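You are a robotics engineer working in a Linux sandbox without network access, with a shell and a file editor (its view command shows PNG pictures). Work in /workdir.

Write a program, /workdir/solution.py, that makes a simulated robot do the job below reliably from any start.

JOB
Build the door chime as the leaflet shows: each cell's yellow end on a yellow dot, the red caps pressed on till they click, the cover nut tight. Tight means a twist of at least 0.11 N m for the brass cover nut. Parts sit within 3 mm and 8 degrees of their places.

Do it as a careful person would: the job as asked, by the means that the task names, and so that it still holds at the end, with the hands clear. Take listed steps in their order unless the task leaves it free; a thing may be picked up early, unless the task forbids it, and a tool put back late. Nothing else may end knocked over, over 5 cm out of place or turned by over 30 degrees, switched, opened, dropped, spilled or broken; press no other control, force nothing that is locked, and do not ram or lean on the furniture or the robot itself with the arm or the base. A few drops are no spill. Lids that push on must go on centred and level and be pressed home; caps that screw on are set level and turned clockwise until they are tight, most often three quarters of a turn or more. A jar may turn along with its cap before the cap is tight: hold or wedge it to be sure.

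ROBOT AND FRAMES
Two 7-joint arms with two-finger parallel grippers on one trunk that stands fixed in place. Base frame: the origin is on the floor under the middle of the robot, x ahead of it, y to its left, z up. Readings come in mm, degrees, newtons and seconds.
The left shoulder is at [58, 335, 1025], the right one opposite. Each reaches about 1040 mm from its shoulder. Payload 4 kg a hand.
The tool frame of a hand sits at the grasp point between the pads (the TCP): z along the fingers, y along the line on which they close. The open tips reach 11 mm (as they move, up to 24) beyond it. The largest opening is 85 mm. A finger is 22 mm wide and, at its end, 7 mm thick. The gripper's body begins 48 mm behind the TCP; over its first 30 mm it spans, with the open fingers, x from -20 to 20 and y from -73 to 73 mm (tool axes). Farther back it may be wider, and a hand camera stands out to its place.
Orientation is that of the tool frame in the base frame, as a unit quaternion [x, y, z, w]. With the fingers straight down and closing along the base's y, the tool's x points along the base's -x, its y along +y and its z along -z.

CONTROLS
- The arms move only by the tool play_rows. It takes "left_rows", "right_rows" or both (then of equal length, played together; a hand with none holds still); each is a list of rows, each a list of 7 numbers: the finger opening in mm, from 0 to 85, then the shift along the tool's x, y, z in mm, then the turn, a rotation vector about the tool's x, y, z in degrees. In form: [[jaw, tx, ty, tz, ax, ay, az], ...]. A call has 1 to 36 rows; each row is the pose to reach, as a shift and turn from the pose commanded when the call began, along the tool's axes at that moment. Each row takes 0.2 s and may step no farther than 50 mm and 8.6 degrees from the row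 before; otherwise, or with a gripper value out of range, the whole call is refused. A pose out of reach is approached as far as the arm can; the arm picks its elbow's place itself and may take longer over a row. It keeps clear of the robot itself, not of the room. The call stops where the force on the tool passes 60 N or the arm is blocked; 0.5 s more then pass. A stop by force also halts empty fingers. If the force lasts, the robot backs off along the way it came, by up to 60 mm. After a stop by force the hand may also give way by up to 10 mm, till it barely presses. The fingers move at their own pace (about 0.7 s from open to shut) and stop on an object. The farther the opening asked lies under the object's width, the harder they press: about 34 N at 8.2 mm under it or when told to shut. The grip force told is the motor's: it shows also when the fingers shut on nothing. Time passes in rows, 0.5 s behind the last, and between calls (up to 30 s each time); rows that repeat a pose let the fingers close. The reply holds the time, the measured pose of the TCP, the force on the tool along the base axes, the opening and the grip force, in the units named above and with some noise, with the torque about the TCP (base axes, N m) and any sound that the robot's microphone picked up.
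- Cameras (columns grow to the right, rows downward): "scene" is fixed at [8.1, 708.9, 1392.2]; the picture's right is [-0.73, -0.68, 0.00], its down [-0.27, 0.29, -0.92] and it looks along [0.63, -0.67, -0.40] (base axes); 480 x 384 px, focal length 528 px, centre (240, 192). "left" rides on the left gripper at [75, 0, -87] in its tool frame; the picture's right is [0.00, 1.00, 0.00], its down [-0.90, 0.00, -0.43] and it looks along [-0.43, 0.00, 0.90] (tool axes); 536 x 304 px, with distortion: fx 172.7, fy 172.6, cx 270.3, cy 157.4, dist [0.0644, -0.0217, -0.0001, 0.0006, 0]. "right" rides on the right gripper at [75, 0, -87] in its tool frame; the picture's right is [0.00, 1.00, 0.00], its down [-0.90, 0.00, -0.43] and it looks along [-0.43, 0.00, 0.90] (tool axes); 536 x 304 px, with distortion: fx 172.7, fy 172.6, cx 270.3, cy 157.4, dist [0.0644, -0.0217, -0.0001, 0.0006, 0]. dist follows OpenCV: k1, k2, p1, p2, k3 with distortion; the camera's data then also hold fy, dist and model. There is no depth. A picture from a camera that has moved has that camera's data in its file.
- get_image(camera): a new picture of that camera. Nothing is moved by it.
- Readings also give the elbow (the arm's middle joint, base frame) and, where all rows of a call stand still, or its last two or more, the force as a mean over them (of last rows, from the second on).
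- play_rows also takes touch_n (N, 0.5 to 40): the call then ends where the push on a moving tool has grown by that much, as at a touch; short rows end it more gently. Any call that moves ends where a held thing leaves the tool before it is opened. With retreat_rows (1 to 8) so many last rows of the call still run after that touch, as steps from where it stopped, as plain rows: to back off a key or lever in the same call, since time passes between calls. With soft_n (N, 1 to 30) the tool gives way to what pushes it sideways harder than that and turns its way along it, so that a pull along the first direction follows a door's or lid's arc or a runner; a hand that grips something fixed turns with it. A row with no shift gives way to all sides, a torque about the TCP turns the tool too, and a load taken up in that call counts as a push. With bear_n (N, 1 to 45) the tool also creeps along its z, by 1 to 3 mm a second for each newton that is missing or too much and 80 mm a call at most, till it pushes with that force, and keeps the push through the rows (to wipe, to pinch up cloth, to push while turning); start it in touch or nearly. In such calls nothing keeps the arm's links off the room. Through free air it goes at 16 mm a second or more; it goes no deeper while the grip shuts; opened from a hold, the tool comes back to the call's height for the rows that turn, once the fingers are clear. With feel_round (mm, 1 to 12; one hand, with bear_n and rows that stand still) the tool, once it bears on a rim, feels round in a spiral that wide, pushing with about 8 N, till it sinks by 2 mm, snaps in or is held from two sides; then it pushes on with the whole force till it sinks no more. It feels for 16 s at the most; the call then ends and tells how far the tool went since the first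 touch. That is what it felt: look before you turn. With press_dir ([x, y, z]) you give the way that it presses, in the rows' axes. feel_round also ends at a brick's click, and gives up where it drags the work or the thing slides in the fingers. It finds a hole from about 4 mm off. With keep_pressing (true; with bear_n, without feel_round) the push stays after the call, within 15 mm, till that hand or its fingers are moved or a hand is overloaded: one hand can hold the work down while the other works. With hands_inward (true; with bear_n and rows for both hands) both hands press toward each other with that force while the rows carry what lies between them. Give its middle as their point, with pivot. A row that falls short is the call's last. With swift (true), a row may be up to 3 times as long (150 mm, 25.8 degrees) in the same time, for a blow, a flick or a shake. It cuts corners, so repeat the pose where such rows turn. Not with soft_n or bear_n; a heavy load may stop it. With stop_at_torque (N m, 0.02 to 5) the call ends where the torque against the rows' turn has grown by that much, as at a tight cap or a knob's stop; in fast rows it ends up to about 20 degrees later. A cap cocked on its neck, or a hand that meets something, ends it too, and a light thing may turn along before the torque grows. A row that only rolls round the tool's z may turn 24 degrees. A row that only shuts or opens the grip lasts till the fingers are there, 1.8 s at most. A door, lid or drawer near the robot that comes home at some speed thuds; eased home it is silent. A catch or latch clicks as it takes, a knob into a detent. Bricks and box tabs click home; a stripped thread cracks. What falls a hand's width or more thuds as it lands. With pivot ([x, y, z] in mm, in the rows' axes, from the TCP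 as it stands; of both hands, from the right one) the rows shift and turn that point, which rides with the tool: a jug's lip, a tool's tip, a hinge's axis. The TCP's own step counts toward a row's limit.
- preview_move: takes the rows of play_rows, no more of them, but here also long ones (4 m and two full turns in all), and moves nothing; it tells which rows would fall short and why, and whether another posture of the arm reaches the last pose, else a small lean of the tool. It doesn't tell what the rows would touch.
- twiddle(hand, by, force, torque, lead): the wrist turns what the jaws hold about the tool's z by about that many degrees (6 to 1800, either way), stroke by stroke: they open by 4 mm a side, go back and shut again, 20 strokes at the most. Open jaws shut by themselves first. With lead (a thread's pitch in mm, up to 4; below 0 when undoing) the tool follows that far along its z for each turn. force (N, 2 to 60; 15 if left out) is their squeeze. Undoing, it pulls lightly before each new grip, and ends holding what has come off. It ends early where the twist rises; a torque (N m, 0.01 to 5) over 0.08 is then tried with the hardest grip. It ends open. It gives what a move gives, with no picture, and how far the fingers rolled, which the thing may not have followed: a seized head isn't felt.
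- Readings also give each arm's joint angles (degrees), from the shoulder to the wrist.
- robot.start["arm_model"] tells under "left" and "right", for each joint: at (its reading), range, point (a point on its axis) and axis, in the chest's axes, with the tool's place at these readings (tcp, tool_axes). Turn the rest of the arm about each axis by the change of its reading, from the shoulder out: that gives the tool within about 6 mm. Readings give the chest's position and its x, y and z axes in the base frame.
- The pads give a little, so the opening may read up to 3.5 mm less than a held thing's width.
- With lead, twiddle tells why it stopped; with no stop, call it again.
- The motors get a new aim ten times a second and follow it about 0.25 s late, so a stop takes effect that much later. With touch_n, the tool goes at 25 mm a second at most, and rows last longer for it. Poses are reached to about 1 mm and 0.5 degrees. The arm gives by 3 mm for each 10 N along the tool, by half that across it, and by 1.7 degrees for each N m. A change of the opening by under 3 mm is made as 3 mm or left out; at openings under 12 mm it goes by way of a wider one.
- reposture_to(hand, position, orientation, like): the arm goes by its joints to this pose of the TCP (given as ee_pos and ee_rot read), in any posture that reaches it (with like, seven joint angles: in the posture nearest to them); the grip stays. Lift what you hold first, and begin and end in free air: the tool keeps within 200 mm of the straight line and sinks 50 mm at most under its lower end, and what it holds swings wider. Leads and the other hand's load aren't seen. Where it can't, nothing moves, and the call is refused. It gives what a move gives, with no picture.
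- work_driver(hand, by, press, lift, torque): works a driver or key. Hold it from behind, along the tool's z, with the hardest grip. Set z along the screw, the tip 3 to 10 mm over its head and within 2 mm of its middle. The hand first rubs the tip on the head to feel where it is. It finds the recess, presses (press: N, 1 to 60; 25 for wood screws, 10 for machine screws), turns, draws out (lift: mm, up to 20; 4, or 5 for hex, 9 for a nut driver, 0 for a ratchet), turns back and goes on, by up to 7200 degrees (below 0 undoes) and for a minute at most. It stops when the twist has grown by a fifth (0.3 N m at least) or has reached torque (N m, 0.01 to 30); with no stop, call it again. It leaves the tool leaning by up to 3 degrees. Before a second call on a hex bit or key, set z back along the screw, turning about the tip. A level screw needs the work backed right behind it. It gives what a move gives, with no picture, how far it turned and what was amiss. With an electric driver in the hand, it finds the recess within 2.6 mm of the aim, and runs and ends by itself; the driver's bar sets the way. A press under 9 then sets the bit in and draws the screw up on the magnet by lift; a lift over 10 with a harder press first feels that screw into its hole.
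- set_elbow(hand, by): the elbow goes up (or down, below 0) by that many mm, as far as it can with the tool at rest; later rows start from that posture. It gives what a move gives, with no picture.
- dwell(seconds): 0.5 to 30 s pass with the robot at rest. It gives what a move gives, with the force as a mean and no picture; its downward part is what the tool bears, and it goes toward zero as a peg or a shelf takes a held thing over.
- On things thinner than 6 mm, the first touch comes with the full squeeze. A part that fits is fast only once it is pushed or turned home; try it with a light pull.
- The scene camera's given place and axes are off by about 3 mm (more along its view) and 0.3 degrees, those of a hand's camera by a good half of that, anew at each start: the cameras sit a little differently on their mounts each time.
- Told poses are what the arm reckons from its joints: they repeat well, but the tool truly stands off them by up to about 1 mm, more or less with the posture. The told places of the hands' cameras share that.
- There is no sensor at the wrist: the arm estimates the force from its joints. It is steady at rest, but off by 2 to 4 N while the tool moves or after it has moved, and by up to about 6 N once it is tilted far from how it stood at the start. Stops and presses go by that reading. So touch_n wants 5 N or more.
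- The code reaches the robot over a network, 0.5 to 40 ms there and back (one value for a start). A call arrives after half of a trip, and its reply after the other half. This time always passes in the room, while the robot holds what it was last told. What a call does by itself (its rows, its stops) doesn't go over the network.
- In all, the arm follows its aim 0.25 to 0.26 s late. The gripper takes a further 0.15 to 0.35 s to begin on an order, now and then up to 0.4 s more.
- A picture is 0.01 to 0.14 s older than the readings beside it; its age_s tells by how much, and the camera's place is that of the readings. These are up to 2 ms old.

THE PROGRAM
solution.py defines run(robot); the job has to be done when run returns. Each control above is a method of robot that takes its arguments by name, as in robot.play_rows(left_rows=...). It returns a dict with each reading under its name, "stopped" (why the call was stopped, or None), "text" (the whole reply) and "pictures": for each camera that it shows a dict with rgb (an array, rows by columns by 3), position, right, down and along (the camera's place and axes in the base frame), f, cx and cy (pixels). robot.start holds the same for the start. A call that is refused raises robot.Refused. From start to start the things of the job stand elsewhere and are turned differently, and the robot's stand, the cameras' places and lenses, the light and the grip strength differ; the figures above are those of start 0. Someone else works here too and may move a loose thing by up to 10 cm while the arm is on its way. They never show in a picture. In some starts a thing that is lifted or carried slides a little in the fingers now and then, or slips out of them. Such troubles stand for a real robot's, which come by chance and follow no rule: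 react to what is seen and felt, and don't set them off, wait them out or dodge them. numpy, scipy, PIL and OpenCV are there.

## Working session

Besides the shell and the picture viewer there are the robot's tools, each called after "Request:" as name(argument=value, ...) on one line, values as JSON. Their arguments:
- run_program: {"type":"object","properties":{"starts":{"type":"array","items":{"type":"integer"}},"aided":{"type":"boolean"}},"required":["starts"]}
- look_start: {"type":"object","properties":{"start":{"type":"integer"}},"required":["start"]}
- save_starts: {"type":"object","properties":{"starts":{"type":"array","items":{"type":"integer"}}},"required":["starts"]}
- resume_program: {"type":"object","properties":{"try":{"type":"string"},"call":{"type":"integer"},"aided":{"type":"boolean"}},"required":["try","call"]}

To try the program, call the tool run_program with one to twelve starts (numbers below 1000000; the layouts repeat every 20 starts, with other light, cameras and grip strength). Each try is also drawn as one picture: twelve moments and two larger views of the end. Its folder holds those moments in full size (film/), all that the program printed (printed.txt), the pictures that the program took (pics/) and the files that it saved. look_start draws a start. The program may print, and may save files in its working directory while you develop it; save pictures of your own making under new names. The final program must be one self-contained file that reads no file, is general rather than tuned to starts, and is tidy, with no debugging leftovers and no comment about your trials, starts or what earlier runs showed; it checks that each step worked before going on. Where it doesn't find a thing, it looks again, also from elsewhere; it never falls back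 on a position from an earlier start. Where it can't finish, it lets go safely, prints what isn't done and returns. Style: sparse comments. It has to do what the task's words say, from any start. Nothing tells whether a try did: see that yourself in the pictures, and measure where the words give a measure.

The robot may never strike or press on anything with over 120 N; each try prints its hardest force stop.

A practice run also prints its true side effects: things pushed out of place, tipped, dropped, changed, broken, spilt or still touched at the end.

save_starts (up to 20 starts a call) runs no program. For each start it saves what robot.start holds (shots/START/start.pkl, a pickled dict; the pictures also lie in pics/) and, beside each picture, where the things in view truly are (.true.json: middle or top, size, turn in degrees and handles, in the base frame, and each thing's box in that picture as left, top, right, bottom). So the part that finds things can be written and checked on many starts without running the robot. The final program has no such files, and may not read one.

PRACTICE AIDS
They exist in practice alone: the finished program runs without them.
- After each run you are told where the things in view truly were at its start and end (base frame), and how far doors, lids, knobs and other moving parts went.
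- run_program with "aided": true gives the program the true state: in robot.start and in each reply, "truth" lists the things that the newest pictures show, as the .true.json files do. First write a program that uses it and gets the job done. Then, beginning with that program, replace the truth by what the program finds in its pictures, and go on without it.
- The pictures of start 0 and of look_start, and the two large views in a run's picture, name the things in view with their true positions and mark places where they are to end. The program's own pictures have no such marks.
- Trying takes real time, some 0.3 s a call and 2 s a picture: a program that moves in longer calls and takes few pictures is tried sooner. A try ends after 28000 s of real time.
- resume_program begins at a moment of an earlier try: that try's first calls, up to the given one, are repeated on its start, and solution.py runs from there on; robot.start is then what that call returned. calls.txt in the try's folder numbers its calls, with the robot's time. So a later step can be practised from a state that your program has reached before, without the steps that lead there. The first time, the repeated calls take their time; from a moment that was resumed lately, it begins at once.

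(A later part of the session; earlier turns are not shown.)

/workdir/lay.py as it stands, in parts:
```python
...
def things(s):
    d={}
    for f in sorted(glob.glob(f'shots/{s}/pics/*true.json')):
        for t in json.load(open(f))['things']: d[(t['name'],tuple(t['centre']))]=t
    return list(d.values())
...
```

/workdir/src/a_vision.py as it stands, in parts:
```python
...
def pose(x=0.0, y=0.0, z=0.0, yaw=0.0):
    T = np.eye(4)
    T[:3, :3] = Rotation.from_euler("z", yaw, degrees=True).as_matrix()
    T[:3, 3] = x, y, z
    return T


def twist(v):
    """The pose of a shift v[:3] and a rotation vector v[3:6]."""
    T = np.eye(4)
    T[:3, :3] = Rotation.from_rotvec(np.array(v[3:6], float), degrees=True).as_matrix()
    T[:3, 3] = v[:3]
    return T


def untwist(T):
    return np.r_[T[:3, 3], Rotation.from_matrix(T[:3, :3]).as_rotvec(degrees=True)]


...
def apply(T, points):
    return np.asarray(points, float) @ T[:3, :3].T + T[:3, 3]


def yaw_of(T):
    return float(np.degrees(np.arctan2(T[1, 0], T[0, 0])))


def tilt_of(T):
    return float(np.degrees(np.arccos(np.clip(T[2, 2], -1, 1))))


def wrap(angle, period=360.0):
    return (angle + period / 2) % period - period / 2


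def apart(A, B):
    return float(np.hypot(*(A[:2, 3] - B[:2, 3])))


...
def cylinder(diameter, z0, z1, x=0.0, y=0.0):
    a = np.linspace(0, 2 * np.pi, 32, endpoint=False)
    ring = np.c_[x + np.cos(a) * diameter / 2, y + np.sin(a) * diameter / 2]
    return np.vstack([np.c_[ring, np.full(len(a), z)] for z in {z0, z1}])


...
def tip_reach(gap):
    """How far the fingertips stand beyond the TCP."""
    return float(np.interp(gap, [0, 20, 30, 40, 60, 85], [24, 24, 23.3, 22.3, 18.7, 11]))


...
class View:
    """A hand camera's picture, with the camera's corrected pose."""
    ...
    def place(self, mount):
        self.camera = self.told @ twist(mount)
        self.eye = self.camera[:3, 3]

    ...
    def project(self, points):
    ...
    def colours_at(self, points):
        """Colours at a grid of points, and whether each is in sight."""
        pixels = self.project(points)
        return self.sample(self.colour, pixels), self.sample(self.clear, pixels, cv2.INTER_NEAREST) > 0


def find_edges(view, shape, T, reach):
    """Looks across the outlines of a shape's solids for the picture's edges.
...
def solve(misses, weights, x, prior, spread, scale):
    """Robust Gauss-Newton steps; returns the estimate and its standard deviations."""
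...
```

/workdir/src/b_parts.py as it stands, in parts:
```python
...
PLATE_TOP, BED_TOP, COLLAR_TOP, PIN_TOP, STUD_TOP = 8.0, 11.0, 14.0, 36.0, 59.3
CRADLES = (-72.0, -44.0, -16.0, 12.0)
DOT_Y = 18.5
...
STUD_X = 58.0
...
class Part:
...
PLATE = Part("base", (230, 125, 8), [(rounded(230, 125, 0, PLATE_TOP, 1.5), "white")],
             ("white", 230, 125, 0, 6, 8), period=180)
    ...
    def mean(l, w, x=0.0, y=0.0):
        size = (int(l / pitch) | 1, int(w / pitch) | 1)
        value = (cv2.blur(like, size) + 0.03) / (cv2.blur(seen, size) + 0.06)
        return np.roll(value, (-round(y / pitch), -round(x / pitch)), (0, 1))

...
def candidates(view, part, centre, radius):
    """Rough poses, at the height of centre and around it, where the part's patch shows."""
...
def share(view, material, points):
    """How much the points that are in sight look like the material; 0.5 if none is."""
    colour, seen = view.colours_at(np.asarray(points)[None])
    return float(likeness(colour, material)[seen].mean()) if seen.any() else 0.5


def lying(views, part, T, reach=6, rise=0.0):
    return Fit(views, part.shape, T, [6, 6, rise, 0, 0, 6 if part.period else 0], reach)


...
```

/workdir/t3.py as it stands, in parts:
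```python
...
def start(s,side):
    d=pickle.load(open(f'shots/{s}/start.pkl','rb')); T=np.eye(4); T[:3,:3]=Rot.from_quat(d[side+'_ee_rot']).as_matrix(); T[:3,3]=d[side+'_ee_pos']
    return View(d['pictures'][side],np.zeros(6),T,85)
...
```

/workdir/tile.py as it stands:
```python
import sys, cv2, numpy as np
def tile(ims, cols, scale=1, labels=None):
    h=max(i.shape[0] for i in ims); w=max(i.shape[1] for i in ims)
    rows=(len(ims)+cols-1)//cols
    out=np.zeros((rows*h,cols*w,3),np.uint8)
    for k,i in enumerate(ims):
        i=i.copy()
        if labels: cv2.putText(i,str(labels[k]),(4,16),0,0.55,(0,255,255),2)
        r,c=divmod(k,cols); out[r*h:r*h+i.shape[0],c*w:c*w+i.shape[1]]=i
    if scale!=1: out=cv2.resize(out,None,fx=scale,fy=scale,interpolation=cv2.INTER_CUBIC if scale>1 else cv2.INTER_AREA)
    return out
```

```bash
cd /workdir; cat > src/c_hand.py <<'E'


# ---------------------------------------------------------------- the arms

FLIP = np.diag([-1.0, 1.0, -1.0, 1.0])
REACH, WRIST = 722.0, 310.0


def raised(T, by):
    return pose(z=by) @ T


def envelope(gap):
    """Points on the outside of a hand: fingers, knuckles, body, wrist and camera."""
    g, t = gap / 2, tip_reach(gap)
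    parts = [box(l, 2 * w, z, z) for l in (0, 22) for w, z in ((g, -t), (g + 7, -t), (g + 12, 12 - t))]
    parts += [box(30, 2 * g + 64, 42 - t, 42 - t), box(40, g + 104, 50, 75)]
    parts += [cylinder(90, z, z)[::4] for z in range(90, 300, 40)]
    parts += [box(40, w, 70, 115, -78) for w in (0, 124)]
    return np.vstack(parts)


class Hand:
    """One arm. Its poses are the TCP's, with z up the fingers and x away from the camera."""

    def __init__(self, robot, side):
        self.robot, self.side = robot, side
        self.sign = 1 if side == "left" else -1
        self.shoulder = np.array(robot.start["chest position"]) + [58, 335 * self.sign, 0]
        self.read(robot.start)
        self.aim, self.jaw = self.at, 85.0
        self.mount, self.wood, self.chime = np.zeros(6), None, None

    def read(self, reply):
        tool = np.eye(4)
        tool[:3, :3] = Rotation.from_quat(reply[self.side + "_ee_rot"]).as_matrix()
        tool[:3, 3] = reply[self.side + "_ee_pos"]
        self.at = tool @ FLIP
        self.gap = reply[self.side + "_opening"]
        self.squeeze = reply[self.side + "_grasp_force"]
        self.force = np.array(reply[self.side + "_ft_force"])
        self.text = reply["text"]

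    def look(self):
        reply = self.robot.get_image(camera=self.side)
        self.read(reply)
        view = View(reply["pictures"][self.side], self.mount, self.at @ FLIP, self.gap, self.wood)
        if self.wood is None:
            self.wood = view.wood
        keep(self, reply, view)  #D
        return view

    def slack(self, H):
        return REACH - np.linalg.norm(apply(H, [0, 0, WRIST]) - self.shoulder)

    def bearing(self, H):
        return np.degrees(np.arctan2(H[1, 3] - self.shoulder[1], H[0, 3] - self.shoulder[0]))

    def roll(self, H):
        """How far the last joint stands from its outer stop; it goes from about -10 to 335."""
        return wrap(self.sign * (yaw_of(H) - self.bearing(H)) - 160) + 160

    def facing(self, H, yaw=0.0):
        """An upright pose at H's place, as near to this yaw as the last joint likes."""
        H = pose(*H[:3, 3], yaw)
        return H @ pose(yaw=self.sign * (np.clip(self.roll(H), 20, 320) - self.roll(H)))

    def leaned(self, H):
        """H, leaning outwards about the TCP as little as brings it within reach."""
        b = np.radians(self.bearing(H))
        axis = H[:3, :3].T @ [np.sin(b), -np.cos(b), 0]
        for angle in np.arange(0, 25, 0.5):
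            leaning = H @ twist(np.r_[0, 0, 0, axis * angle])
            if self.slack(leaning) >= 0:
                break
        return leaning

    def coordinates(self, H):
        yaw = self.bearing(H) + self.sign * self.roll(H)
        return np.r_[H[:3, 3], untwist(inv(pose(*H[:3, 3], yaw)) @ H)[3:], yaw]

    def move(self, *goals, jaw=None, step=45.0, rest=0, **options):
        """Goes through the poses and stays for rest rows. Returns why it stopped, or None."""
        self.jaw = self.jaw if jaw is None else float(jaw)
        points = [self.coordinates(self.aim)]
        for goal in goals or [self.aim]:
            a, b = points[-1], self.coordinates(goal)
            far, turn = np.linalg.norm((b - a)[:3]), np.linalg.norm((b - a)[3:6]) + abs(b[6] - a[6])
            if far > 0.02 or turn > 0.02 or len(points) == 1:
                points += list(np.linspace(a, b, 1 + int(np.ceil(max(far / step, turn / 8, 1))))[1:])
        points += points[-1:] * rest
        while len(points) > 1:
            count = sum(np.cumprod([abs(p[6] - points[0][6]) < 170 for p in points[1:37]]))
            way = [pose(*p[:3], p[6]) @ twist(np.r_[0, 0, 0, p[3:6]]) for p in points[1:count + 1]]
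            rows = [[self.jaw, *map(float, untwist(FLIP @ inv(self.aim) @ H @ FLIP))] for H in way]
            reply = self.robot.play_rows(**{self.side + "_rows": rows}, **options)
            self.read(reply)
            miss = untwist(inv(way[-1]) @ self.at)
            trace(self, way[-1], reply, options)  #D
            strayed = reply["stopped"] or np.abs(miss).max() > 2.5
            self.aim = self.at if strayed else way[-1] @ twist(miss / 2)
            if reply["stopped"]:
                return reply["stopped"]
            points = [self.coordinates(self.aim)] + points[count + 1:]
        return None

    def set_jaw(self, jaw):
        self.move(jaw=jaw, rest=2)

    def rise(self, by, **options):
        return self.move(self.leaned(raised(self.aim, by)), **options)
E
cat > src/d_job.py <<'E'


# ---------------------------------------------------------------- the job

TRANSIT, LANE = 68.0, 45.0
OVERVIEWS = {"left": [(-170, -10, 130), (-330, -10, 130), (-420, 60, 140), (-250, 60, 140)],
             "right": [(0, -20, 130), (170, -10, 130), (310, -10, 130), (240, 70, 150)]}
FIXTURES = [(pose(), (230, 125, PLATE_TOP)), (pose(-30), (116, 60, 20)), (pose(STUD_X), (10, 10, STUD_TOP))]


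class Failure(Exception):
    pass


def distances(points, T, size):
    p = apply(inv(T), points) - [0, 0, size[2] / 2]
    return np.linalg.norm(np.maximum(np.abs(p) - np.divide(size, 2), 0), axis=-1)


class Job:
    def __init__(self, robot):
        self.robot = robot
        self.left, self.right = Hand(robot, "left"), Hand(robot, "right")
        self.active = self.chime = self.leaflet = None
        self.loose = {}
        self.built = []

    # ------------------------------------------------------------ getting about

    def park(self, hand):
        y = 400 if hand is self.left else -330
        if self.chime is not None:
            y = self.chime[1, 3] + (430 if hand is self.left else -310)
        goal = hand.facing(pose(310, y, hand.shoulder[2] + 100), 0 if hand is self.left else -60)
        if hand.chime is None:
            hand.move(goal)
        else:
            self.travel(hand, goal, height=120)

    def use(self, hand):
        if self.active not in (None, hand):
            self.park(self.active)
        self.active = hand

    def travel(self, hand, goal, below=24.0, height=TRANSIT, lane=LANE, jaw=None, rest=1):
        """Goes to goal above everything on the bench, keeping in front of the leaflet."""
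        C = hand.chime
        ends = []
        for H in (hand.aim, goal):
            u, v, w = apply(inv(C), H[:3, 3])
            lifted = raised(H, max(0, height + below - w))
            ends.append([lifted, pose(*C[:3, 1] * min(0, lane - v)) @ lifted])
        turn = abs(hand.coordinates(goal)[6] - hand.coordinates(hand.aim)[6])
        if apart(hand.aim, goal) < 40 and turn < 20:
            way = [raised(H, max(hand.aim[2, 3], goal[2, 3]) - H[2, 3]) for H in (hand.aim, goal)]
        else:
            way = ends[0] + ends[1][::-1]
        return hand.move(*map(hand.leaned, way + [goal]), jaw=jaw, rest=rest)

    def obstacles(self, ignore=None):
        boxes = [(self.chime @ T, size) for T, size in FIXTURES]
        boxes += [(self.chime @ seat, part.size) for part, seat in self.built]
        boxes += [(T, part.size) for part, poses in self.loose.items() for T in poses if T is not ignore]
        return boxes

    def awkwardness(self, hand, poses, gap, ignore=None):
        """A cost for each pose of the hand: out of reach, near a joint's stop, near other things."""
        points = np.array([apply(H, envelope(gap)) for H in poses])
        cost = np.zeros(len(poses))
        for T, size in self.obstacles(ignore):
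            if apart(T, poses[0]) < 250:
                cost += 40 * np.maximum(3 - distances(points, T, size).min(1), 0)
        if self.leaflet:
            cost += 8 * np.maximum(25 - distances(points, *self.leaflet).min(1), 0)
        for k, H in enumerate(poses):
            roll = hand.roll(H)
            cost[k] += 2 * max(0, -hand.slack(raised(H, 25)))
            cost[k] += 0.5 * max(0, 15 - roll, roll - 320) + 8 * max(0, -5 - roll, roll - 330)
            cost[k] += abs(hand.coordinates(H)[6]) / 30
        return cost

    # ------------------------------------------------------------ finding the way round

    def find_chime(self):
        hand = self.right
        for x, y in ((400, -70), (480, -70), (400, -220), (400, 80)):
            hand.move(hand.facing(pose(x, y, hand.shoulder[2] + 90)), jaw=85, rest=1)
            view = hand.look()
            for z in hand.shoulder[2] - np.array([120, 150, 90, 180]):
                for rough in candidates(view, PLATE, np.array([x + 80, y, z]), 280):
                    fit = lying([view], PLATE, rough, 8, 30)
                    fit = lying([view], PLATE, fit.pose, 4, 10)
                    if fit.score > 0.7 and fit.support > 60:
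                        return fit.pose @ pose(yaw=180 * (np.sin(np.radians(yaw_of(fit.pose))) > 0))
        raise Failure("the chime's base was not found")

    def calibrate(self, hand):
        """Feels the base's height, then fits camera mount and base to views from four sides."""
        self.use(hand)
        hand.chime = self.chime
        bed = hand.facing(self.chime @ pose(-30, 0, BED_TOP + 24))
        self.travel(hand, raised(bed, 20), jaw=0)
        self.touch(hand, raised(bed, -20), slack=35)
        C = raised(self.chime, hand.at[2, 3] - bed[2, 3])
        views = []
        for k in range(4):
            H = hand.facing(C @ pose(-30 * hand.sign, 0, 100)) @ pose(yaw=hand.sign * 90 * k)
            hand.move(*([] if k else [raised(hand.aim, 60)]), hand.leaned(H), jaw=85, rest=2)
            views.append(hand.look())
        hand.mount, hand.chime = fit_mount(views, C)
        log("mount", hand.side, hand.mount, untwist(hand.chime), [lying([v], PLATE, hand.chime, 2).score for v in views])  #D
        return views

    def touch(self, hand, goal, slack=1e9, force=7, step=10):
        """Moves towards goal until the hand meets something within slack of it."""
        for _ in range(3):
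            stopped = hand.move(goal, step=step, touch_n=force)
            if not stopped or np.linalg.norm(hand.at[:3, 3] - goal[:3, 3]) < slack:
                break
        return stopped

    def read_dots(self, views):
        """Turns the chime's frame so that the dots lie in the cradles, and tells each one's side."""
        def yellow(C):
            return np.array([[np.mean([share(view, "brass", apply(C, cylinder(5, BED_TOP, BED_TOP, x, y)))
                                       for view in views]) for y in (-DOT_Y, DOT_Y)] for x in CRADLES])

        turn = max(pose(), pose(yaw=180), key=lambda T: np.ptp(yellow(self.right.chime @ T), axis=1).sum())
        self.chime = self.right.chime = self.right.chime @ turn
        log("dots", yellow(self.chime).tolist())  #D
        return np.where(yellow(self.chime).argmax(1), 1, -1)

    def overviews(self, hand, shift=0):
        self.use(hand)
        views = []
        for u, v, w in OVERVIEWS[hand.side]:
            H = hand.facing(hand.chime @ pose(u + shift, v, w), -20 * (hand is self.right))
            self.travel(hand, H, jaw=85, lane=100)
            views.append(hand.look())
        return views

    def prepare(self):
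        self.park(self.left)
        self.chime = self.find_chime()
        self.active = self.right
        self.sides = self.read_dots(self.calibrate(self.right))
        views = self.overviews(self.right)
        self.calibrate(self.left)
        views += self.overviews(self.left)
        return views


def run(robot):
    job = Job(robot)
    job.prepare()
E
cat >> src/b_parts.py <<'E'


def fit_mount(views, T):
    """The camera's offset on its mount and the plate's pose that agree best with all views."""
    spread = np.array([2.5, 2.5, 2.5, 0.2, 0.2, 0.2, 5, 5, 0.1, 0.1, 0.1, 3, 0.3])
    x = np.zeros(13)

    def placed(x):
        for view in views:
            view.place(x[:6])
        return T @ twist(x[6:12])

    def misses(x):
        at = placed(x)
        return np.concatenate([((view.project(apply(at, points)) - seen) * normals).sum(1) + x[12]
                               for view, (points, normals, seen, _) in zip(views, edges)])

    for span in (8, 6, 4, 2, 1.5, 1.5):
        edges = [find_edges(view, PLATE.shape, placed(x), span) for view in views]
        x, _ = solve(misses, np.concatenate([e[3] for e in edges]), x, np.zeros(13), spread, max(0.5, span - 1))
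    at = placed(x)
    return x[:6], pose(*at[:3, 3], yaw_of(at))
E
cat > src/z_debug.py <<'E'


import pickle, time, sys
np.set_printoptions(precision=2, suppress=True, linewidth=220)
_t0 = time.time(); _n = [0, 0]; TAG = ['']
def log(*a):
    print(f"[{time.time() - _t0:4.0f} c{_n[1]}]", *[round(float(x), 2) if isinstance(x, (float, np.floating)) else x for x in a]); sys.stdout.flush()
def keep(hand, reply, view):
    _n[0] += 1; _n[1] += 1
    d = dict(picture=reply["pictures"][hand.side], mount=hand.mount, tool=view.tool, gap=view.gap, wood=hand.wood, side=hand.side, chime=hand.chime, tag=TAG[0], truth=reply.get('truth'))
    d['picture'] = dict(d['picture']); d['picture']['rgb'] = cv2.imencode('.png', np.ascontiguousarray(d['picture']['rgb']))[1].tobytes()
    pickle.dump(d, open(f"v{_n[0]:03d}.pkl", "wb")); view.n = _n[0]
    log(f"  view {_n[0]} {hand.side} {TAG[0]}")
def trace(hand, goal, reply, options):
    _n[1] += 1
    C = hand.chime if hand.chime is not None else np.eye(4)
    sound = [l for l in reply["text"].split("\n") if ':' not in l or not l.startswith(('time', 'left', 'right', 'chest'))]
    log(f"    {hand.side[0]} at", (inv(C) @ hand.at)[:3, 3], f"yaw {yaw_of(hand.at):.0f} tilt {tilt_of(hand.at):.1f} err", C[:3, :3].T @ (hand.at[:3, 3] - goal[:3, 3]), "F", C[:3, :3].T @ hand.force, "gap", hand.gap, hand.squeeze,
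        "j7", reply[hand.side + "_joint angles"][6], options or '', ' | '.join(s[:200].replace('the force on the tool changed by as much as was asked; the commanded pose now lies on the row\'s line, as far along as the tool got', 'TOUCH') for s in sound))
E
cat > build.sh <<'E'
#!/bin/bash
# ./build.sh [final] [extra.py]
cd /workdir
if [ "$1" = final ]; then cat src/a_*.py src/b_*.py src/c_*.py src/d_*.py | grep -v '#D$' > solution.py
else cat src/a_*.py src/b_*.py src/c_*.py src/d_*.py src/z_debug.py $1 > solution.py; fi
python3 -m py_compile solution.py && wc -l solution.py
E
chmod +x build.sh; ./build.sh
```

```text
705 solution.py
```

Request:
run_program(starts=[14,6])

```text
start 14: the program crashed; ended at 3 s after 3 calls; force stops 0; side effects: none; picture: runs/006_start14/film.png
truly, at the start (base frame, mm): rubber grommet middle [486.0, -14.0, 910.0], turned 18.0 degrees; green chime cell middle [626.0, 218.0, 917.0], turned -90.0 degrees; rubber grommet middle [485.0, 89.0, 910.0], turned -105.0 degrees; green chime cell middle [626.0, 173.0, 917.0], turned -90.0 degrees; rubber grommet middle [569.0, 224.0, 910.0], turned -31.0 degrees; green chime cell middle [626.0, 128.0, 917.0], turned -90.0 degrees; rubber grommet middle [541.0, 152.0, 910.0], turned -151.0 degrees; green chime cell middle [626.0, 83.0, 917.0], turned -90.0 degrees; long tone bar middle [594.0, -354.0, 919.0], turned -93.0 degrees; short tone bar middle [543.0, -352.0, 919.0], turned -93.0 degrees; blue cell clamp middle [495.0, -349.0, 921.0], turned -93.0 degrees; striker coil middle [660.0, -245.0, 920.0], turned 76.0 degrees; brown chime cover middle [783.0, -325.0, 930.0], turned -90.0 degrees; red push cap middle [485.0, 173.0, 911.0], turned 89.0 degrees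; red push cap middle [542.0, 109.0, 911.0], turned -93.0 degrees; red push cap middle [505.0, 234.0, 911.0], turned -20.0 degrees
truly, at the end (base frame, mm): rubber grommet middle [486.0, -14.0, 910.0], turned 18.0 degrees; green chime cell middle [626.0, 218.0, 917.0], turned -90.0 degrees; rubber grommet middle [485.0, 89.0, 910.0], turned -105.0 degrees; green chime cell middle [626.0, 173.0, 917.0], turned -90.0 degrees; rubber grommet middle [569.0, 224.0, 910.0], turned -31.0 degrees; green chime cell middle [626.0, 128.0, 917.0], turned -90.0 degrees; rubber grommet middle [541.0, 152.0, 910.0], turned -151.0 degrees; green chime cell middle [626.0, 83.0, 917.0], turned -90.0 degrees; long tone bar middle [594.0, -354.0, 919.0], turned -93.0 degrees; short tone bar middle [543.0, -352.0, 919.0], turned -93.0 degrees; blue cell clamp middle [495.0, -349.0, 921.0], turned -93.0 degrees; striker coil middle [660.0, -245.0, 920.0], turned 76.0 degrees; brown chime cover middle [783.0, -325.0, 930.0], turned -90.0 degrees; red push cap middle [485.0, 173.0, 911.0], turned 89.0 degrees; red push cap middle [542.0, 109.0, 911.0], turned -93.0 degrees; red push cap middle [505.0, 234.0, 911.0], turned -20.0 degrees
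[   1 c1]     l at [ 309.4  401.1 1124.7] yaw 34 tilt 0.4 err [-0.6  1.1 -0.2] F [ 0.4 -0.4 -0.4] gap 85.0 0.0 j7 157.5  
[   2 c2]     r at [ 400.   -70.  1114.2] yaw -0 tilt 0.2 err [ 0.   0.  -0.7] F [-0.2 -1.2  1. ] gap 85.0 0.0 j7 141.6  
Traceback (most recent call last):
  File "solution.py", line 686, in run
    job.prepare()
    ~~~~~~~~~~~^^
  File "solution.py", line 675, in prepare
    self.chime = self.find_chime()
                 ~~~~~~~~~~~~~~~^^
  File "solution.py", line 619, in find_chime
    view = hand.look()
  File "solution.py", line 466, in look
    self.read(reply)
    ~~~~~~~~~^^^^^^^
  File "solution.py", line 456, in read
    tool[:3, :3] = Rotation.from_quat(reply[self.side + "_ee_rot"]).as_matrix()
                                      ~~~~~^^^^^^^^^^^^^^^^^^^^^^^
KeyError: 'right_ee_rot'

start 6: the program crashed; ended at 3 s after 3 calls; force stops 0; side effects: none; picture: runs/006_start6/film.png
truly, at the start (base frame, mm): rubber grommet middle [325.0, 128.0, 910.0], turned 131.0 degrees; green chime cell middle [453.0, 317.0, 917.0], turned -84.0 degrees; rubber grommet middle [333.0, -96.0, 910.0], turned -36.0 degrees; green chime cell middle [458.0, 272.0, 917.0], turned -84.0 degrees; rubber grommet middle [603.0, 379.0, 910.0], turned 51.0 degrees; green chime cell middle [463.0, 227.0, 917.0], turned -84.0 degrees; rubber grommet middle [344.0, 342.0, 910.0], turned 20.0 degrees; green chime cell middle [468.0, 183.0, 917.0], turned -84.0 degrees; long tone bar middle [477.0, -242.0, 919.0], turned -88.0 degrees; short tone bar middle [426.0, -244.0, 919.0], turned -88.0 degrees; blue cell clamp middle [378.0, -246.0, 921.0], turned -88.0 degrees; striker coil middle [520.0, -225.0, 920.0], turned 0.0 degrees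; brown chime cover middle [620.0, -217.0, 930.0], turned -86.0 degrees; red push cap middle [358.0, 408.0, 911.0], turned -149.0 degrees; red push cap middle [342.0, 184.0, 911.0], turned 159.0 degrees; red push cap middle [429.0, 378.0, 911.0], turned 84.0 degrees
truly, at the end (base frame, mm): rubber grommet middle [325.0, 128.0, 910.0], turned 131.0 degrees; green chime cell middle [453.0, 317.0, 917.0], turned -84.0 degrees; rubber grommet middle [333.0, -96.0, 910.0], turned -36.0 degrees; green chime cell middle [458.0, 272.0, 917.0], turned -84.0 degrees; rubber grommet middle [603.0, 379.0, 910.0], turned 51.0 degrees; green chime cell middle [463.0, 227.0, 917.0], turned -84.0 degrees; rubber grommet middle [344.0, 342.0, 910.0], turned 20.0 degrees; green chime cell middle [468.0, 183.0, 917.0], turned -84.0 degrees; long tone bar middle [477.0, -242.0, 919.0], turned -88.0 degrees; short tone bar middle [426.0, -244.0, 919.0], turned -88.0 degrees; blue cell clamp middle [378.0, -246.0, 921.0], turned -88.0 degrees; striker coil middle [520.0, -225.0, 920.0], turned 0.0 degrees; brown chime cover middle [620.0, -217.0, 930.0], turned -86.0 degrees; red push cap middle [358.0, 408.0, 911.0], turned -149.0 degrees; red push cap middle [342.0, 184.0, 911.0], turned 159.0 degrees; red push cap middle [429.0, 378.0, 911.0], turned 84.0 degrees
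[   1 c1]     l at [ 309.8  399.6 1124.8] yaw 35 tilt 0.2 err [-0.2 -0.4  0.1] F [-2.2  0.   0.9] gap 85.1 0.0 j7 151.7  
[   2 c2]     r at [ 399.7  -69.7 1115.2] yaw 0 tilt 0.1 err [-0.3  0.3  0.5] F [1.3 0.1 0.4] gap 85.1 0.0 j7 136.5  
Traceback (most recent call last):
  File "solution.py", line 686, in run
    job.prepare()
    ~~~~~~~~~~~^^
  File "solution.py", line 675, in prepare
    self.chime = self.find_chime()
                 ~~~~~~~~~~~~~~~^^
  File "solution.py", line 619, in find_chime
    view = hand.look()
  File "solution.py", line 466, in look
    self.read(reply)
    ~~~~~~~~~^^^^^^^
  File "solution.py", line 456, in read
    tool[:3, :3] = Rotation.from_quat(reply[self.side + "_ee_rot"]).as_matrix()
                                      ~~~~~^^^^^^^^^^^^^^^^^^^^^^^
KeyError: 'right_ee_rot'
```

```bash
cd /workdir; python3 - <<'E'
s=open('src/c_hand.py').read()
s=s.replace('''        reply = self.robot.get_image(camera=self.side)
        self.read(reply)
''','''        reply = self.robot.get_image(camera=self.side)
''')
open('src/c_hand.py','w').write(s)
s=open('src/z_debug.py').read()
s=s.replace("for x in a]); sys.stdout.flush()","for x in a], file=_f); _f.flush()").replace("TAG = ['']","TAG = ['']; _f = open('log.txt', 'w')")
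open('src/z_debug.py','w').write(s)
E
./build.sh
```

```text
704 solution.py
```

Request:
run_program(starts=[14,6])

```text
start 14: the program ran to its end; ended at 68 s after 42 calls; force stops 0; side effects: none; picture: runs/007_start14/film.png
truly, at the start (base frame, mm): rubber grommet middle [486.0, -14.0, 910.0], turned 18.0 degrees; green chime cell middle [626.0, 218.0, 917.0], turned -90.0 degrees; rubber grommet middle [485.0, 89.0, 910.0], turned -105.0 degrees; green chime cell middle [626.0, 173.0, 917.0], turned -90.0 degrees; rubber grommet middle [569.0, 224.0, 910.0], turned -31.0 degrees; green chime cell middle [626.0, 128.0, 917.0], turned -90.0 degrees; rubber grommet middle [541.0, 152.0, 910.0], turned -151.0 degrees; green chime cell middle [626.0, 83.0, 917.0], turned -90.0 degrees; long tone bar middle [594.0, -354.0, 919.0], turned -93.0 degrees; short tone bar middle [543.0, -352.0, 919.0], turned -93.0 degrees; blue cell clamp middle [495.0, -349.0, 921.0], turned -93.0 degrees; striker coil middle [660.0, -245.0, 920.0], turned 76.0 degrees; brown chime cover middle [783.0, -325.0, 930.0], turned -90.0 degrees; red push cap middle [485.0, 173.0, 911.0], turned 89.0 degrees; red push cap middle [542.0, 109.0, 911.0], turned -93.0 degrees; red push cap middle [505.0, 234.0, 911.0], turned -20.0 degrees
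truly, at the end (base frame, mm): rubber grommet middle [486.0, -14.0, 910.0], turned 18.0 degrees; green chime cell middle [626.0, 218.0, 917.0], turned -90.0 degrees; rubber grommet middle [485.0, 89.0, 910.0], turned -105.0 degrees; green chime cell middle [626.0, 173.0, 917.0], turned -90.0 degrees; rubber grommet middle [569.0, 224.0, 910.0], turned -31.0 degrees; green chime cell middle [626.0, 128.0, 917.0], turned -90.0 degrees; rubber grommet middle [541.0, 152.0, 910.0], turned -151.0 degrees; green chime cell middle [626.0, 83.0, 917.0], turned -90.0 degrees; long tone bar middle [594.0, -354.0, 919.0], turned -93.0 degrees; short tone bar middle [543.0, -352.0, 919.0], turned -93.0 degrees; blue cell clamp middle [495.0, -349.0, 921.0], turned -93.0 degrees; striker coil middle [660.0, -245.0, 920.0], turned 76.0 degrees; brown chime cover middle [783.0, -325.0, 930.0], turned -90.0 degrees; red push cap middle [485.0, 173.0, 911.0], turned 89.0 degrees; red push cap middle [542.0, 109.0, 911.0], turned -93.0 degrees; red push cap middle [505.0, 234.0, 911.0], turned -20.0 degrees

start 6: the program ran to its end; ended at 68 s after 42 calls; force stops 0; side effects: none; picture: runs/007_start6/film.png
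truly, at the start (base frame, mm): rubber grommet middle [325.0, 128.0, 910.0], turned 131.0 degrees; green chime cell middle [453.0, 317.0, 917.0], turned -84.0 degrees; rubber grommet middle [333.0, -96.0, 910.0], turned -36.0 degrees; green chime cell middle [458.0, 272.0, 917.0], turned -84.0 degrees; rubber grommet middle [603.0, 379.0, 910.0], turned 51.0 degrees; green chime cell middle [463.0, 227.0, 917.0], turned -84.0 degrees; rubber grommet middle [344.0, 342.0, 910.0], turned 20.0 degrees; green chime cell middle [468.0, 183.0, 917.0], turned -84.0 degrees; long tone bar middle [477.0, -242.0, 919.0], turned -88.0 degrees; short tone bar middle [426.0, -244.0, 919.0], turned -88.0 degrees; blue cell clamp middle [378.0, -246.0, 921.0], turned -88.0 degrees; striker coil middle [520.0, -225.0, 920.0], turned 0.0 degrees; brown chime cover middle [620.0, -217.0, 930.0], turned -86.0 degrees; red push cap middle [358.0, 408.0, 911.0], turned -149.0 degrees; red push cap middle [342.0, 184.0, 911.0], turned 159.0 degrees; red push cap middle [429.0, 378.0, 911.0], turned 84.0 degrees
truly, at the end (base frame, mm): rubber grommet middle [325.0, 128.0, 910.0], turned 131.0 degrees; green chime cell middle [453.0, 317.0, 917.0], turned -84.0 degrees; rubber grommet middle [333.0, -96.0, 910.0], turned -36.0 degrees; green chime cell middle [458.0, 272.0, 917.0], turned -84.0 degrees; rubber grommet middle [603.0, 379.0, 910.0], turned 51.0 degrees; green chime cell middle [463.0, 227.0, 917.0], turned -84.0 degrees; rubber grommet middle [344.0, 342.0, 910.0], turned 20.0 degrees; green chime cell middle [468.0, 183.0, 917.0], turned -84.0 degrees; long tone bar middle [477.0, -242.0, 919.0], turned -88.0 degrees; short tone bar middle [426.0, -244.0, 919.0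], turned -88.0 degrees; blue cell clamp middle [378.0, -246.0, 921.0], turned -88.0 degrees; striker coil middle [520.0, -225.0, 920.0], turned 0.0 degrees; brown chime cover middle [620.0, -217.0, 930.0], turned -86.0 degrees; red push cap middle [358.0, 408.0, 911.0], turned -149.0 degrees; red push cap middle [342.0, 184.0, 911.0], turned 159.0 degrees; red push cap middle [429.0, 378.0, 911.0], turned 84.0 degrees
```

```bash
cd /workdir; cat runs/007_start14/log.txt; grep -E "mount|dots|TOUCH" runs/007_start6/log.txt; ls runs/007_start14; ls -la --time-style=full-iso runs/007_start*/log.txt
cat > t6.py <<'E'
import glob,pickle,time,sys
for f in sorted(glob.glob('src/[abcd]_*.py')): exec(compile(open(f).read(),f,'exec'))
from tile import tile
np.set_printoptions(precision=2,suppress=True,linewidth=200)
def log(*a): print(*a)
def load(run,n,mount=None):
    d=pickle.load(open(glob.glob(f'runs/{run}*')[0]+f'/v{n:03d}.pkl','rb')); p=d['picture']; p['rgb']=cv2.imdecode(np.frombuffer(p['rgb'],np.uint8),1)
    v=View(p,d['mount'] if mount is None else mount,d['tool'],d['gap'],d['wood']); v.d=d; v.n=n; v.C=d['chime']; return v
def draw(v,items=(),sc=2,reach=1.5,mask=True):
    im=cv2.resize(v.rgb[...,::-1].astype(np.uint8),None,fx=sc,fy=sc,interpolation=cv2.INTER_CUBIC)
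    if mask:
        cs,_=cv2.findContours(cv2.resize(v.clear,None,fx=sc,fy=sc,interpolation=cv2.INTER_NEAREST),cv2.RETR_LIST,cv2.CHAIN_APPROX_NONE); cv2.drawContours(im,cs,-1,(255,0,255),1)
    for shape,T in items:
        p,n,ed,w=find_edges(v,shape,T,reach); uv=v.project(apply(T,p))
        for a,b,k in zip(uv,ed,w):
            ok=np.linalg.norm(a-b)<.7 and k>.2
            cv2.circle(im,tuple(np.round((a+.5)*sc-.5).astype(int)),1 if sc>2 else 0,(0,255,0) if ok else (0,0,255),-1)
    return np.ascontiguousarray(im[::-1,::-1])
if __name__=='__main__':
    run=sys.argv[1]; sc=float(sys.argv[2]); cols=int(sys.argv[3]); ns=[int(a) for a in sys.argv[4:]]
    cv2.imwrite('mine/o.png',tile([draw(load(run,n),sc=sc,mask=False) for n in ns],cols,1,ns))
E
python3 t6.py 007_start14 0.9 4 1 2 3 4 6 7 8 9 14 15 16 17
```

```text
[   1 c1]     l at [ 309.4  401.1 1124.7] yaw 34 tilt 0.4 err [-0.6  1.1 -0.2] F [ 0.4 -0.4 -0.4] gap 85.0 0.0 j7 157.5  
[   2 c2]     r at [ 400.   -70.  1114.2] yaw -0 tilt 0.2 err [ 0.   0.  -0.7] F [-0.2 -1.2  1. ] gap 85.0 0.0 j7 141.6  
[   3 c3]   view 1 right 
[   5 c4]     r at [-30.    -0.05  55.65] yaw 0 tilt 0.0 err [-0.   -0.05  0.65] F [ 0.9 -1.5 -0. ] gap 0.0 20.6 j7 151.0  
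[   6 c5]     r at [-30.     0.05  30.85] yaw 0 tilt 0.0 err [-0.    0.05 15.85] F [ 0.7 -1.8  0.7] gap 0.0 17.9 j7 150.7 {'touch_n': 7} stopped in row 5 (right hand): TOUCH
[   8 c6]     r at [29.9   0.18 95.65] yaw 0 tilt 0.3 err [-0.1   0.18 -0.2 ] F [ 1.6 -1.  -0.9] gap 84.7 0.0 j7 155.8  
[   8 c7]   view 2 right 
[  10 c8]     r at [29.7  -0.02 95.35] yaw -90 tilt 0.3 err [-0.3  -0.02 -0.5 ] F [ 0.2 -0.6  0.9] gap 84.7 0.1 j7 74.0  
[  11 c9]   view 3 right 
[  13 c10]     r at [30.   -0.52 96.15] yaw -180 tilt 0.2 err [-0.   -0.52  0.3 ] F [ 0.2 -0.6  0.7] gap 84.7 0.1 j7 -7.0  
[  13 c11]   view 4 right 
[  15 c12]     r at [30.1   0.28 95.25] yaw 90 tilt 0.2 err [ 0.1   0.28 -0.6 ] F [ 1.6 -0.7  0.5] gap 84.7 0.0 j7 -89.0  
[  15 c13]   view 5 right 
[  16 c13] mount right [ 1.17 -0.62  0.77  0.06 -0.11 -0.07] [573.02 -84.19 905.    -0.    -0.   -90.18] [0.9727891156462585, 0.9885931558935361, 0.903448275862069, 0.9444444444444444]
[  16 c13] dots [[0.0, 0.33512427657842636], [0.25939299166202545, 0.0], [0.0, 0.37623361125588417], [0.3457590192556381, 0.0]]
[  19 c14]     r at [ 10.76 -12.99 119.8 ] yaw -106 tilt 0.0 err [ 0.11 -0.01  0.21] F [-0.5  0.1  0.5] gap 84.7 0.1 j7 56.9  
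[  21 c15]     r at [  0.68 -19.62 130.8 ] yaw -20 tilt 0.1 err [0.68 0.38 0.8 ] F [ 1.6 -0.6  0.5] gap 84.7 0.1 j7 134.5  
[  21 c16]   view 6 right 
[  22 c17]     r at [170.25 -10.19 129.2 ] yaw -20 tilt 0.1 err [ 0.25 -0.19 -0.8 ] F [ 1.4 -1.1  0.9] gap 84.7 0.1 j7 153.4  
[  23 c18]   view 7 right 
[  24 c19]     r at [311.05  -9.96 129.9 ] yaw -27 tilt 0.2 err [ 1.05  0.04 -0.1 ] F [-0.3 -1.5 -0.2] gap 84.7 0.1 j7 163.2  
[  24 c20]   view 8 right 
[  25 c21]     r at [239.3   70.22 149.3 ] yaw -20 tilt 0.3 err [-0.7   0.22 -0.7 ] F [ 1.  -1.1  0.2] gap 84.7 0.0 j7 161.7  
[  26 c22]   view 9 right 
[  28 c23]     r at [ 310.83 -262.36  219.5 ] yaw -60 tilt 0.1 err [ 0.02 -0.3  -0.4 ] F [ 0.5 -0.6 -0.1] gap 84.7 0.0 j7 132.4  
[  31 c24]     l at [-30.28  -0.22  53.2 ] yaw 0 tilt 0.4 err [-0.28 -0.22 -1.8 ] F [0.5 1.  0.3] gap 0.0 22.5 j7 142.4  
[  32 c25]     l at [-29.89  -0.12  34.4 ] yaw 0 tilt 0.3 err [ 0.11 -0.12 19.4 ] F [-0.7  0.8  0.6] gap 0.0 18.2 j7 142.4 {'touch_n': 7} stopped in row 3 (left hand): TOUCH
[  34 c26]     l at [-29.89   0.38  99.3 ] yaw -0 tilt 0.6 err [ 0.11  0.38 -0.1 ] F [0.3 0.3 0.9] gap 85.0 0.1 j7 142.6  
[  34 c27]   view 10 left 
[  36 c28]     l at [-29.49   0.09  99.7 ] yaw 90 tilt 0.3 err [0.51 0.09 0.3 ] F [ 0.1 -0.8 -1.3] gap 85.0 0.1 j7 56.1  
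[  37 c29]   view 11 left 
[  39 c30]     l at [-29.78  -0.32  99.3 ] yaw 180 tilt 0.3 err [ 0.22 -0.32 -0.1 ] F [0.7 0.3 0.1] gap 85.0 0.1 j7 -29.6  
[  39 c31]   view 12 left 
[  41 c32]     l at [-29.89   0.08  98.9 ] yaw -90 tilt 0.1 err [ 0.11  0.08 -0.5 ] F [-0.3 -0.5 -0.4] gap 85.0 0.1 j7 -115.7  
[  42 c33]   view 13 left 
[  42 c33] mount left [ 1.15 -0.19  2.03 -0.13 -0.06 -0.03] [572.55 -84.69 904.4   -0.    -0.   -90.28] [0.976027397260274, 0.9846153846153847, 0.9689655172413794, 0.9377162629757786]
[  45 c34]     l at [-117.26   -5.92  118.9 ] yaw 103 tilt 0.1 err [-0.62  0.08  0.46] F [-1.2  -0.61 -1.2 ] gap 85.0 0.1 j7 50.3  
[  47 c35]     l at [-170.24  -10.08  131.  ] yaw 0 tilt 0.2 err [-0.24 -0.08  1.  ] F [1.4  0.41 0.8 ] gap 85.0 0.0 j7 149.7  
[  48 c36]   view 14 left 
[  49 c37]     l at [-329.94  -10.26  129.6 ] yaw 10 tilt 0.2 err [ 0.06 -0.26 -0.4 ] F [0.7 0.8 0.1] gap 85.0 0.0 j7 156.7  
[  50 c38]   view 15 left 
[  51 c39]     l at [-419.59   60.4   140.2 ] yaw 20 tilt 0.1 err [0.41 0.4  0.2 ] F [-1.   0.7  0.2] gap 85.0 0.1 j7 158.9  
[  51 c40]   view 16 left 
[  53 c41]     l at [-249.89   59.83  139.7 ] yaw 4 tilt 0.2 err [ 0.11 -0.17 -0.3 ] F [ 1.6   0.11 -1.3 ] gap 85.0 0.0 j7 157.2  
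[  53 c42]   view 17 left 
[   7 c5]     r at [-30.38  -0.21  33.63] yaw -0 tilt 0.2 err [-0.38 -0.21 18.63] F [-0.2  0.8  1.5] gap 0.0 22.0 j7 123.2 {'touch_n': 7} stopped in row 4 (right hand): TOUCH
[  16 c13] mount right [-1.11 -0.19  1.39  0.05  0.16  0.09] [422.92  14.52 905.3   -0.    -0.   -90.07] [0.9727891156462585, 0.973384030418251, 0.9758620689655172, 0.9448275862068966]
[  16 c13] dots [[0.0, 0.4538155533373356], [0.41117508709430695, 0.0], [0.0, 0.5118146240711212], [0.4613137564738281, 0.0]]
[  32 c25]     l at [-30.58  -0.16  35.2 ] yaw 0 tilt 0.1 err [-0.58 -0.16 20.2 ] F [ 0.2 -2.   3.8] gap 0.0 21.6 j7 147.0 {'touch_n': 7} stopped in row 3 (left hand): TOUCH
[  42 c33] mount left [ 0.55 -1.19  0.74  0.08  0.31  0.12] [422.97  14.12 905.5   -0.    -0.   -90.  ] [0.9688581314878892, 0.9731800766283525, 0.971830985915493, 0.9125874125874126]
calls.txt
film
film.png
log.txt
pics
printed.txt
solution.py
v001.pkl
v002.pkl
v003.pkl
v004.pkl
v005.pkl
v006.pkl
v007.pkl
v008.pkl
v009.pkl
v010.pkl
v011.pkl
v012.pkl
v013.pkl
v014.pkl
v015.pkl
v016.pkl
v017.pkl
-rw-r--r-- 1 agent agent 4183 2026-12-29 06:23:06.348718604 +0000 runs/007_start14/log.txt
-rw-r--r-- 1 agent agent 4193 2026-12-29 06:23:06.244823159 +0000 runs/007_start6/log.txt
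```

View /workdir/mine/o.png

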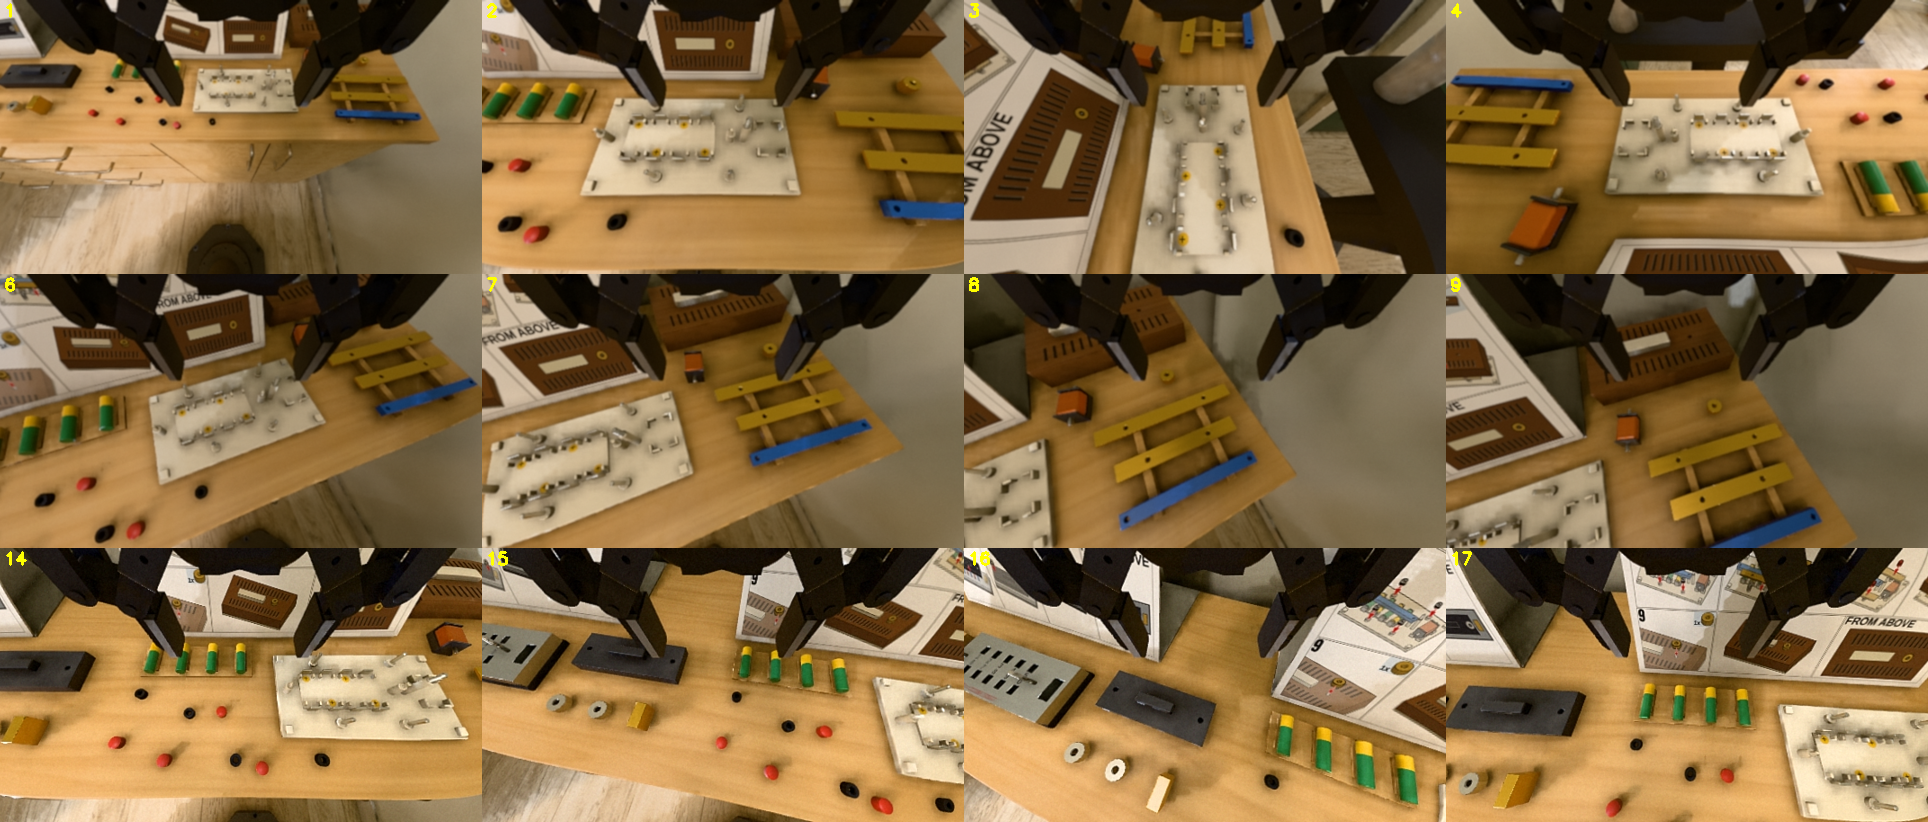

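```bash
cd /workdir; cat > t7.py <<'E'
from t6 import *
ims=[]
for run in ('007_start14','007_start6'):
  for ns in ((7,9),(15,16)):
    row=[]
    for n in ns:
        v=load(run,n); c=250 if n<10 else -380
        U,V=np.meshgrid(np.arange(c-300,c+300,.65),np.arange(290,-140,-.65))
        col,seen=v.colours_at(apply(v.C,np.dstack([U,V,0*U])))
        im=np.clip(col*v.wood,0,255)[...,::-1].astype(np.uint8)*seen[...,None]; im=np.ascontiguousarray(im)
        for u in range(-700,600,50):
            x=int((u-U[0,0])/.65)
            if 0<=x<im.shape[1]: im[::6,x]=(255,128,0); cv2.putText(im,str(u),(x,12),0,.4,(255,255,0))
        for w in range(-100,300,50):
            y=int((290-w)/.65); im[y,::6]=(255,128,0); cv2.putText(im,str(w),(0,y),0,.4,(255,255,0))
        row.append(im)
    ims.append(row[1])
cv2.imwrite('mine/o.png',tile(ims,2))
E
python3 t7.py
```

```text
(no output)
```

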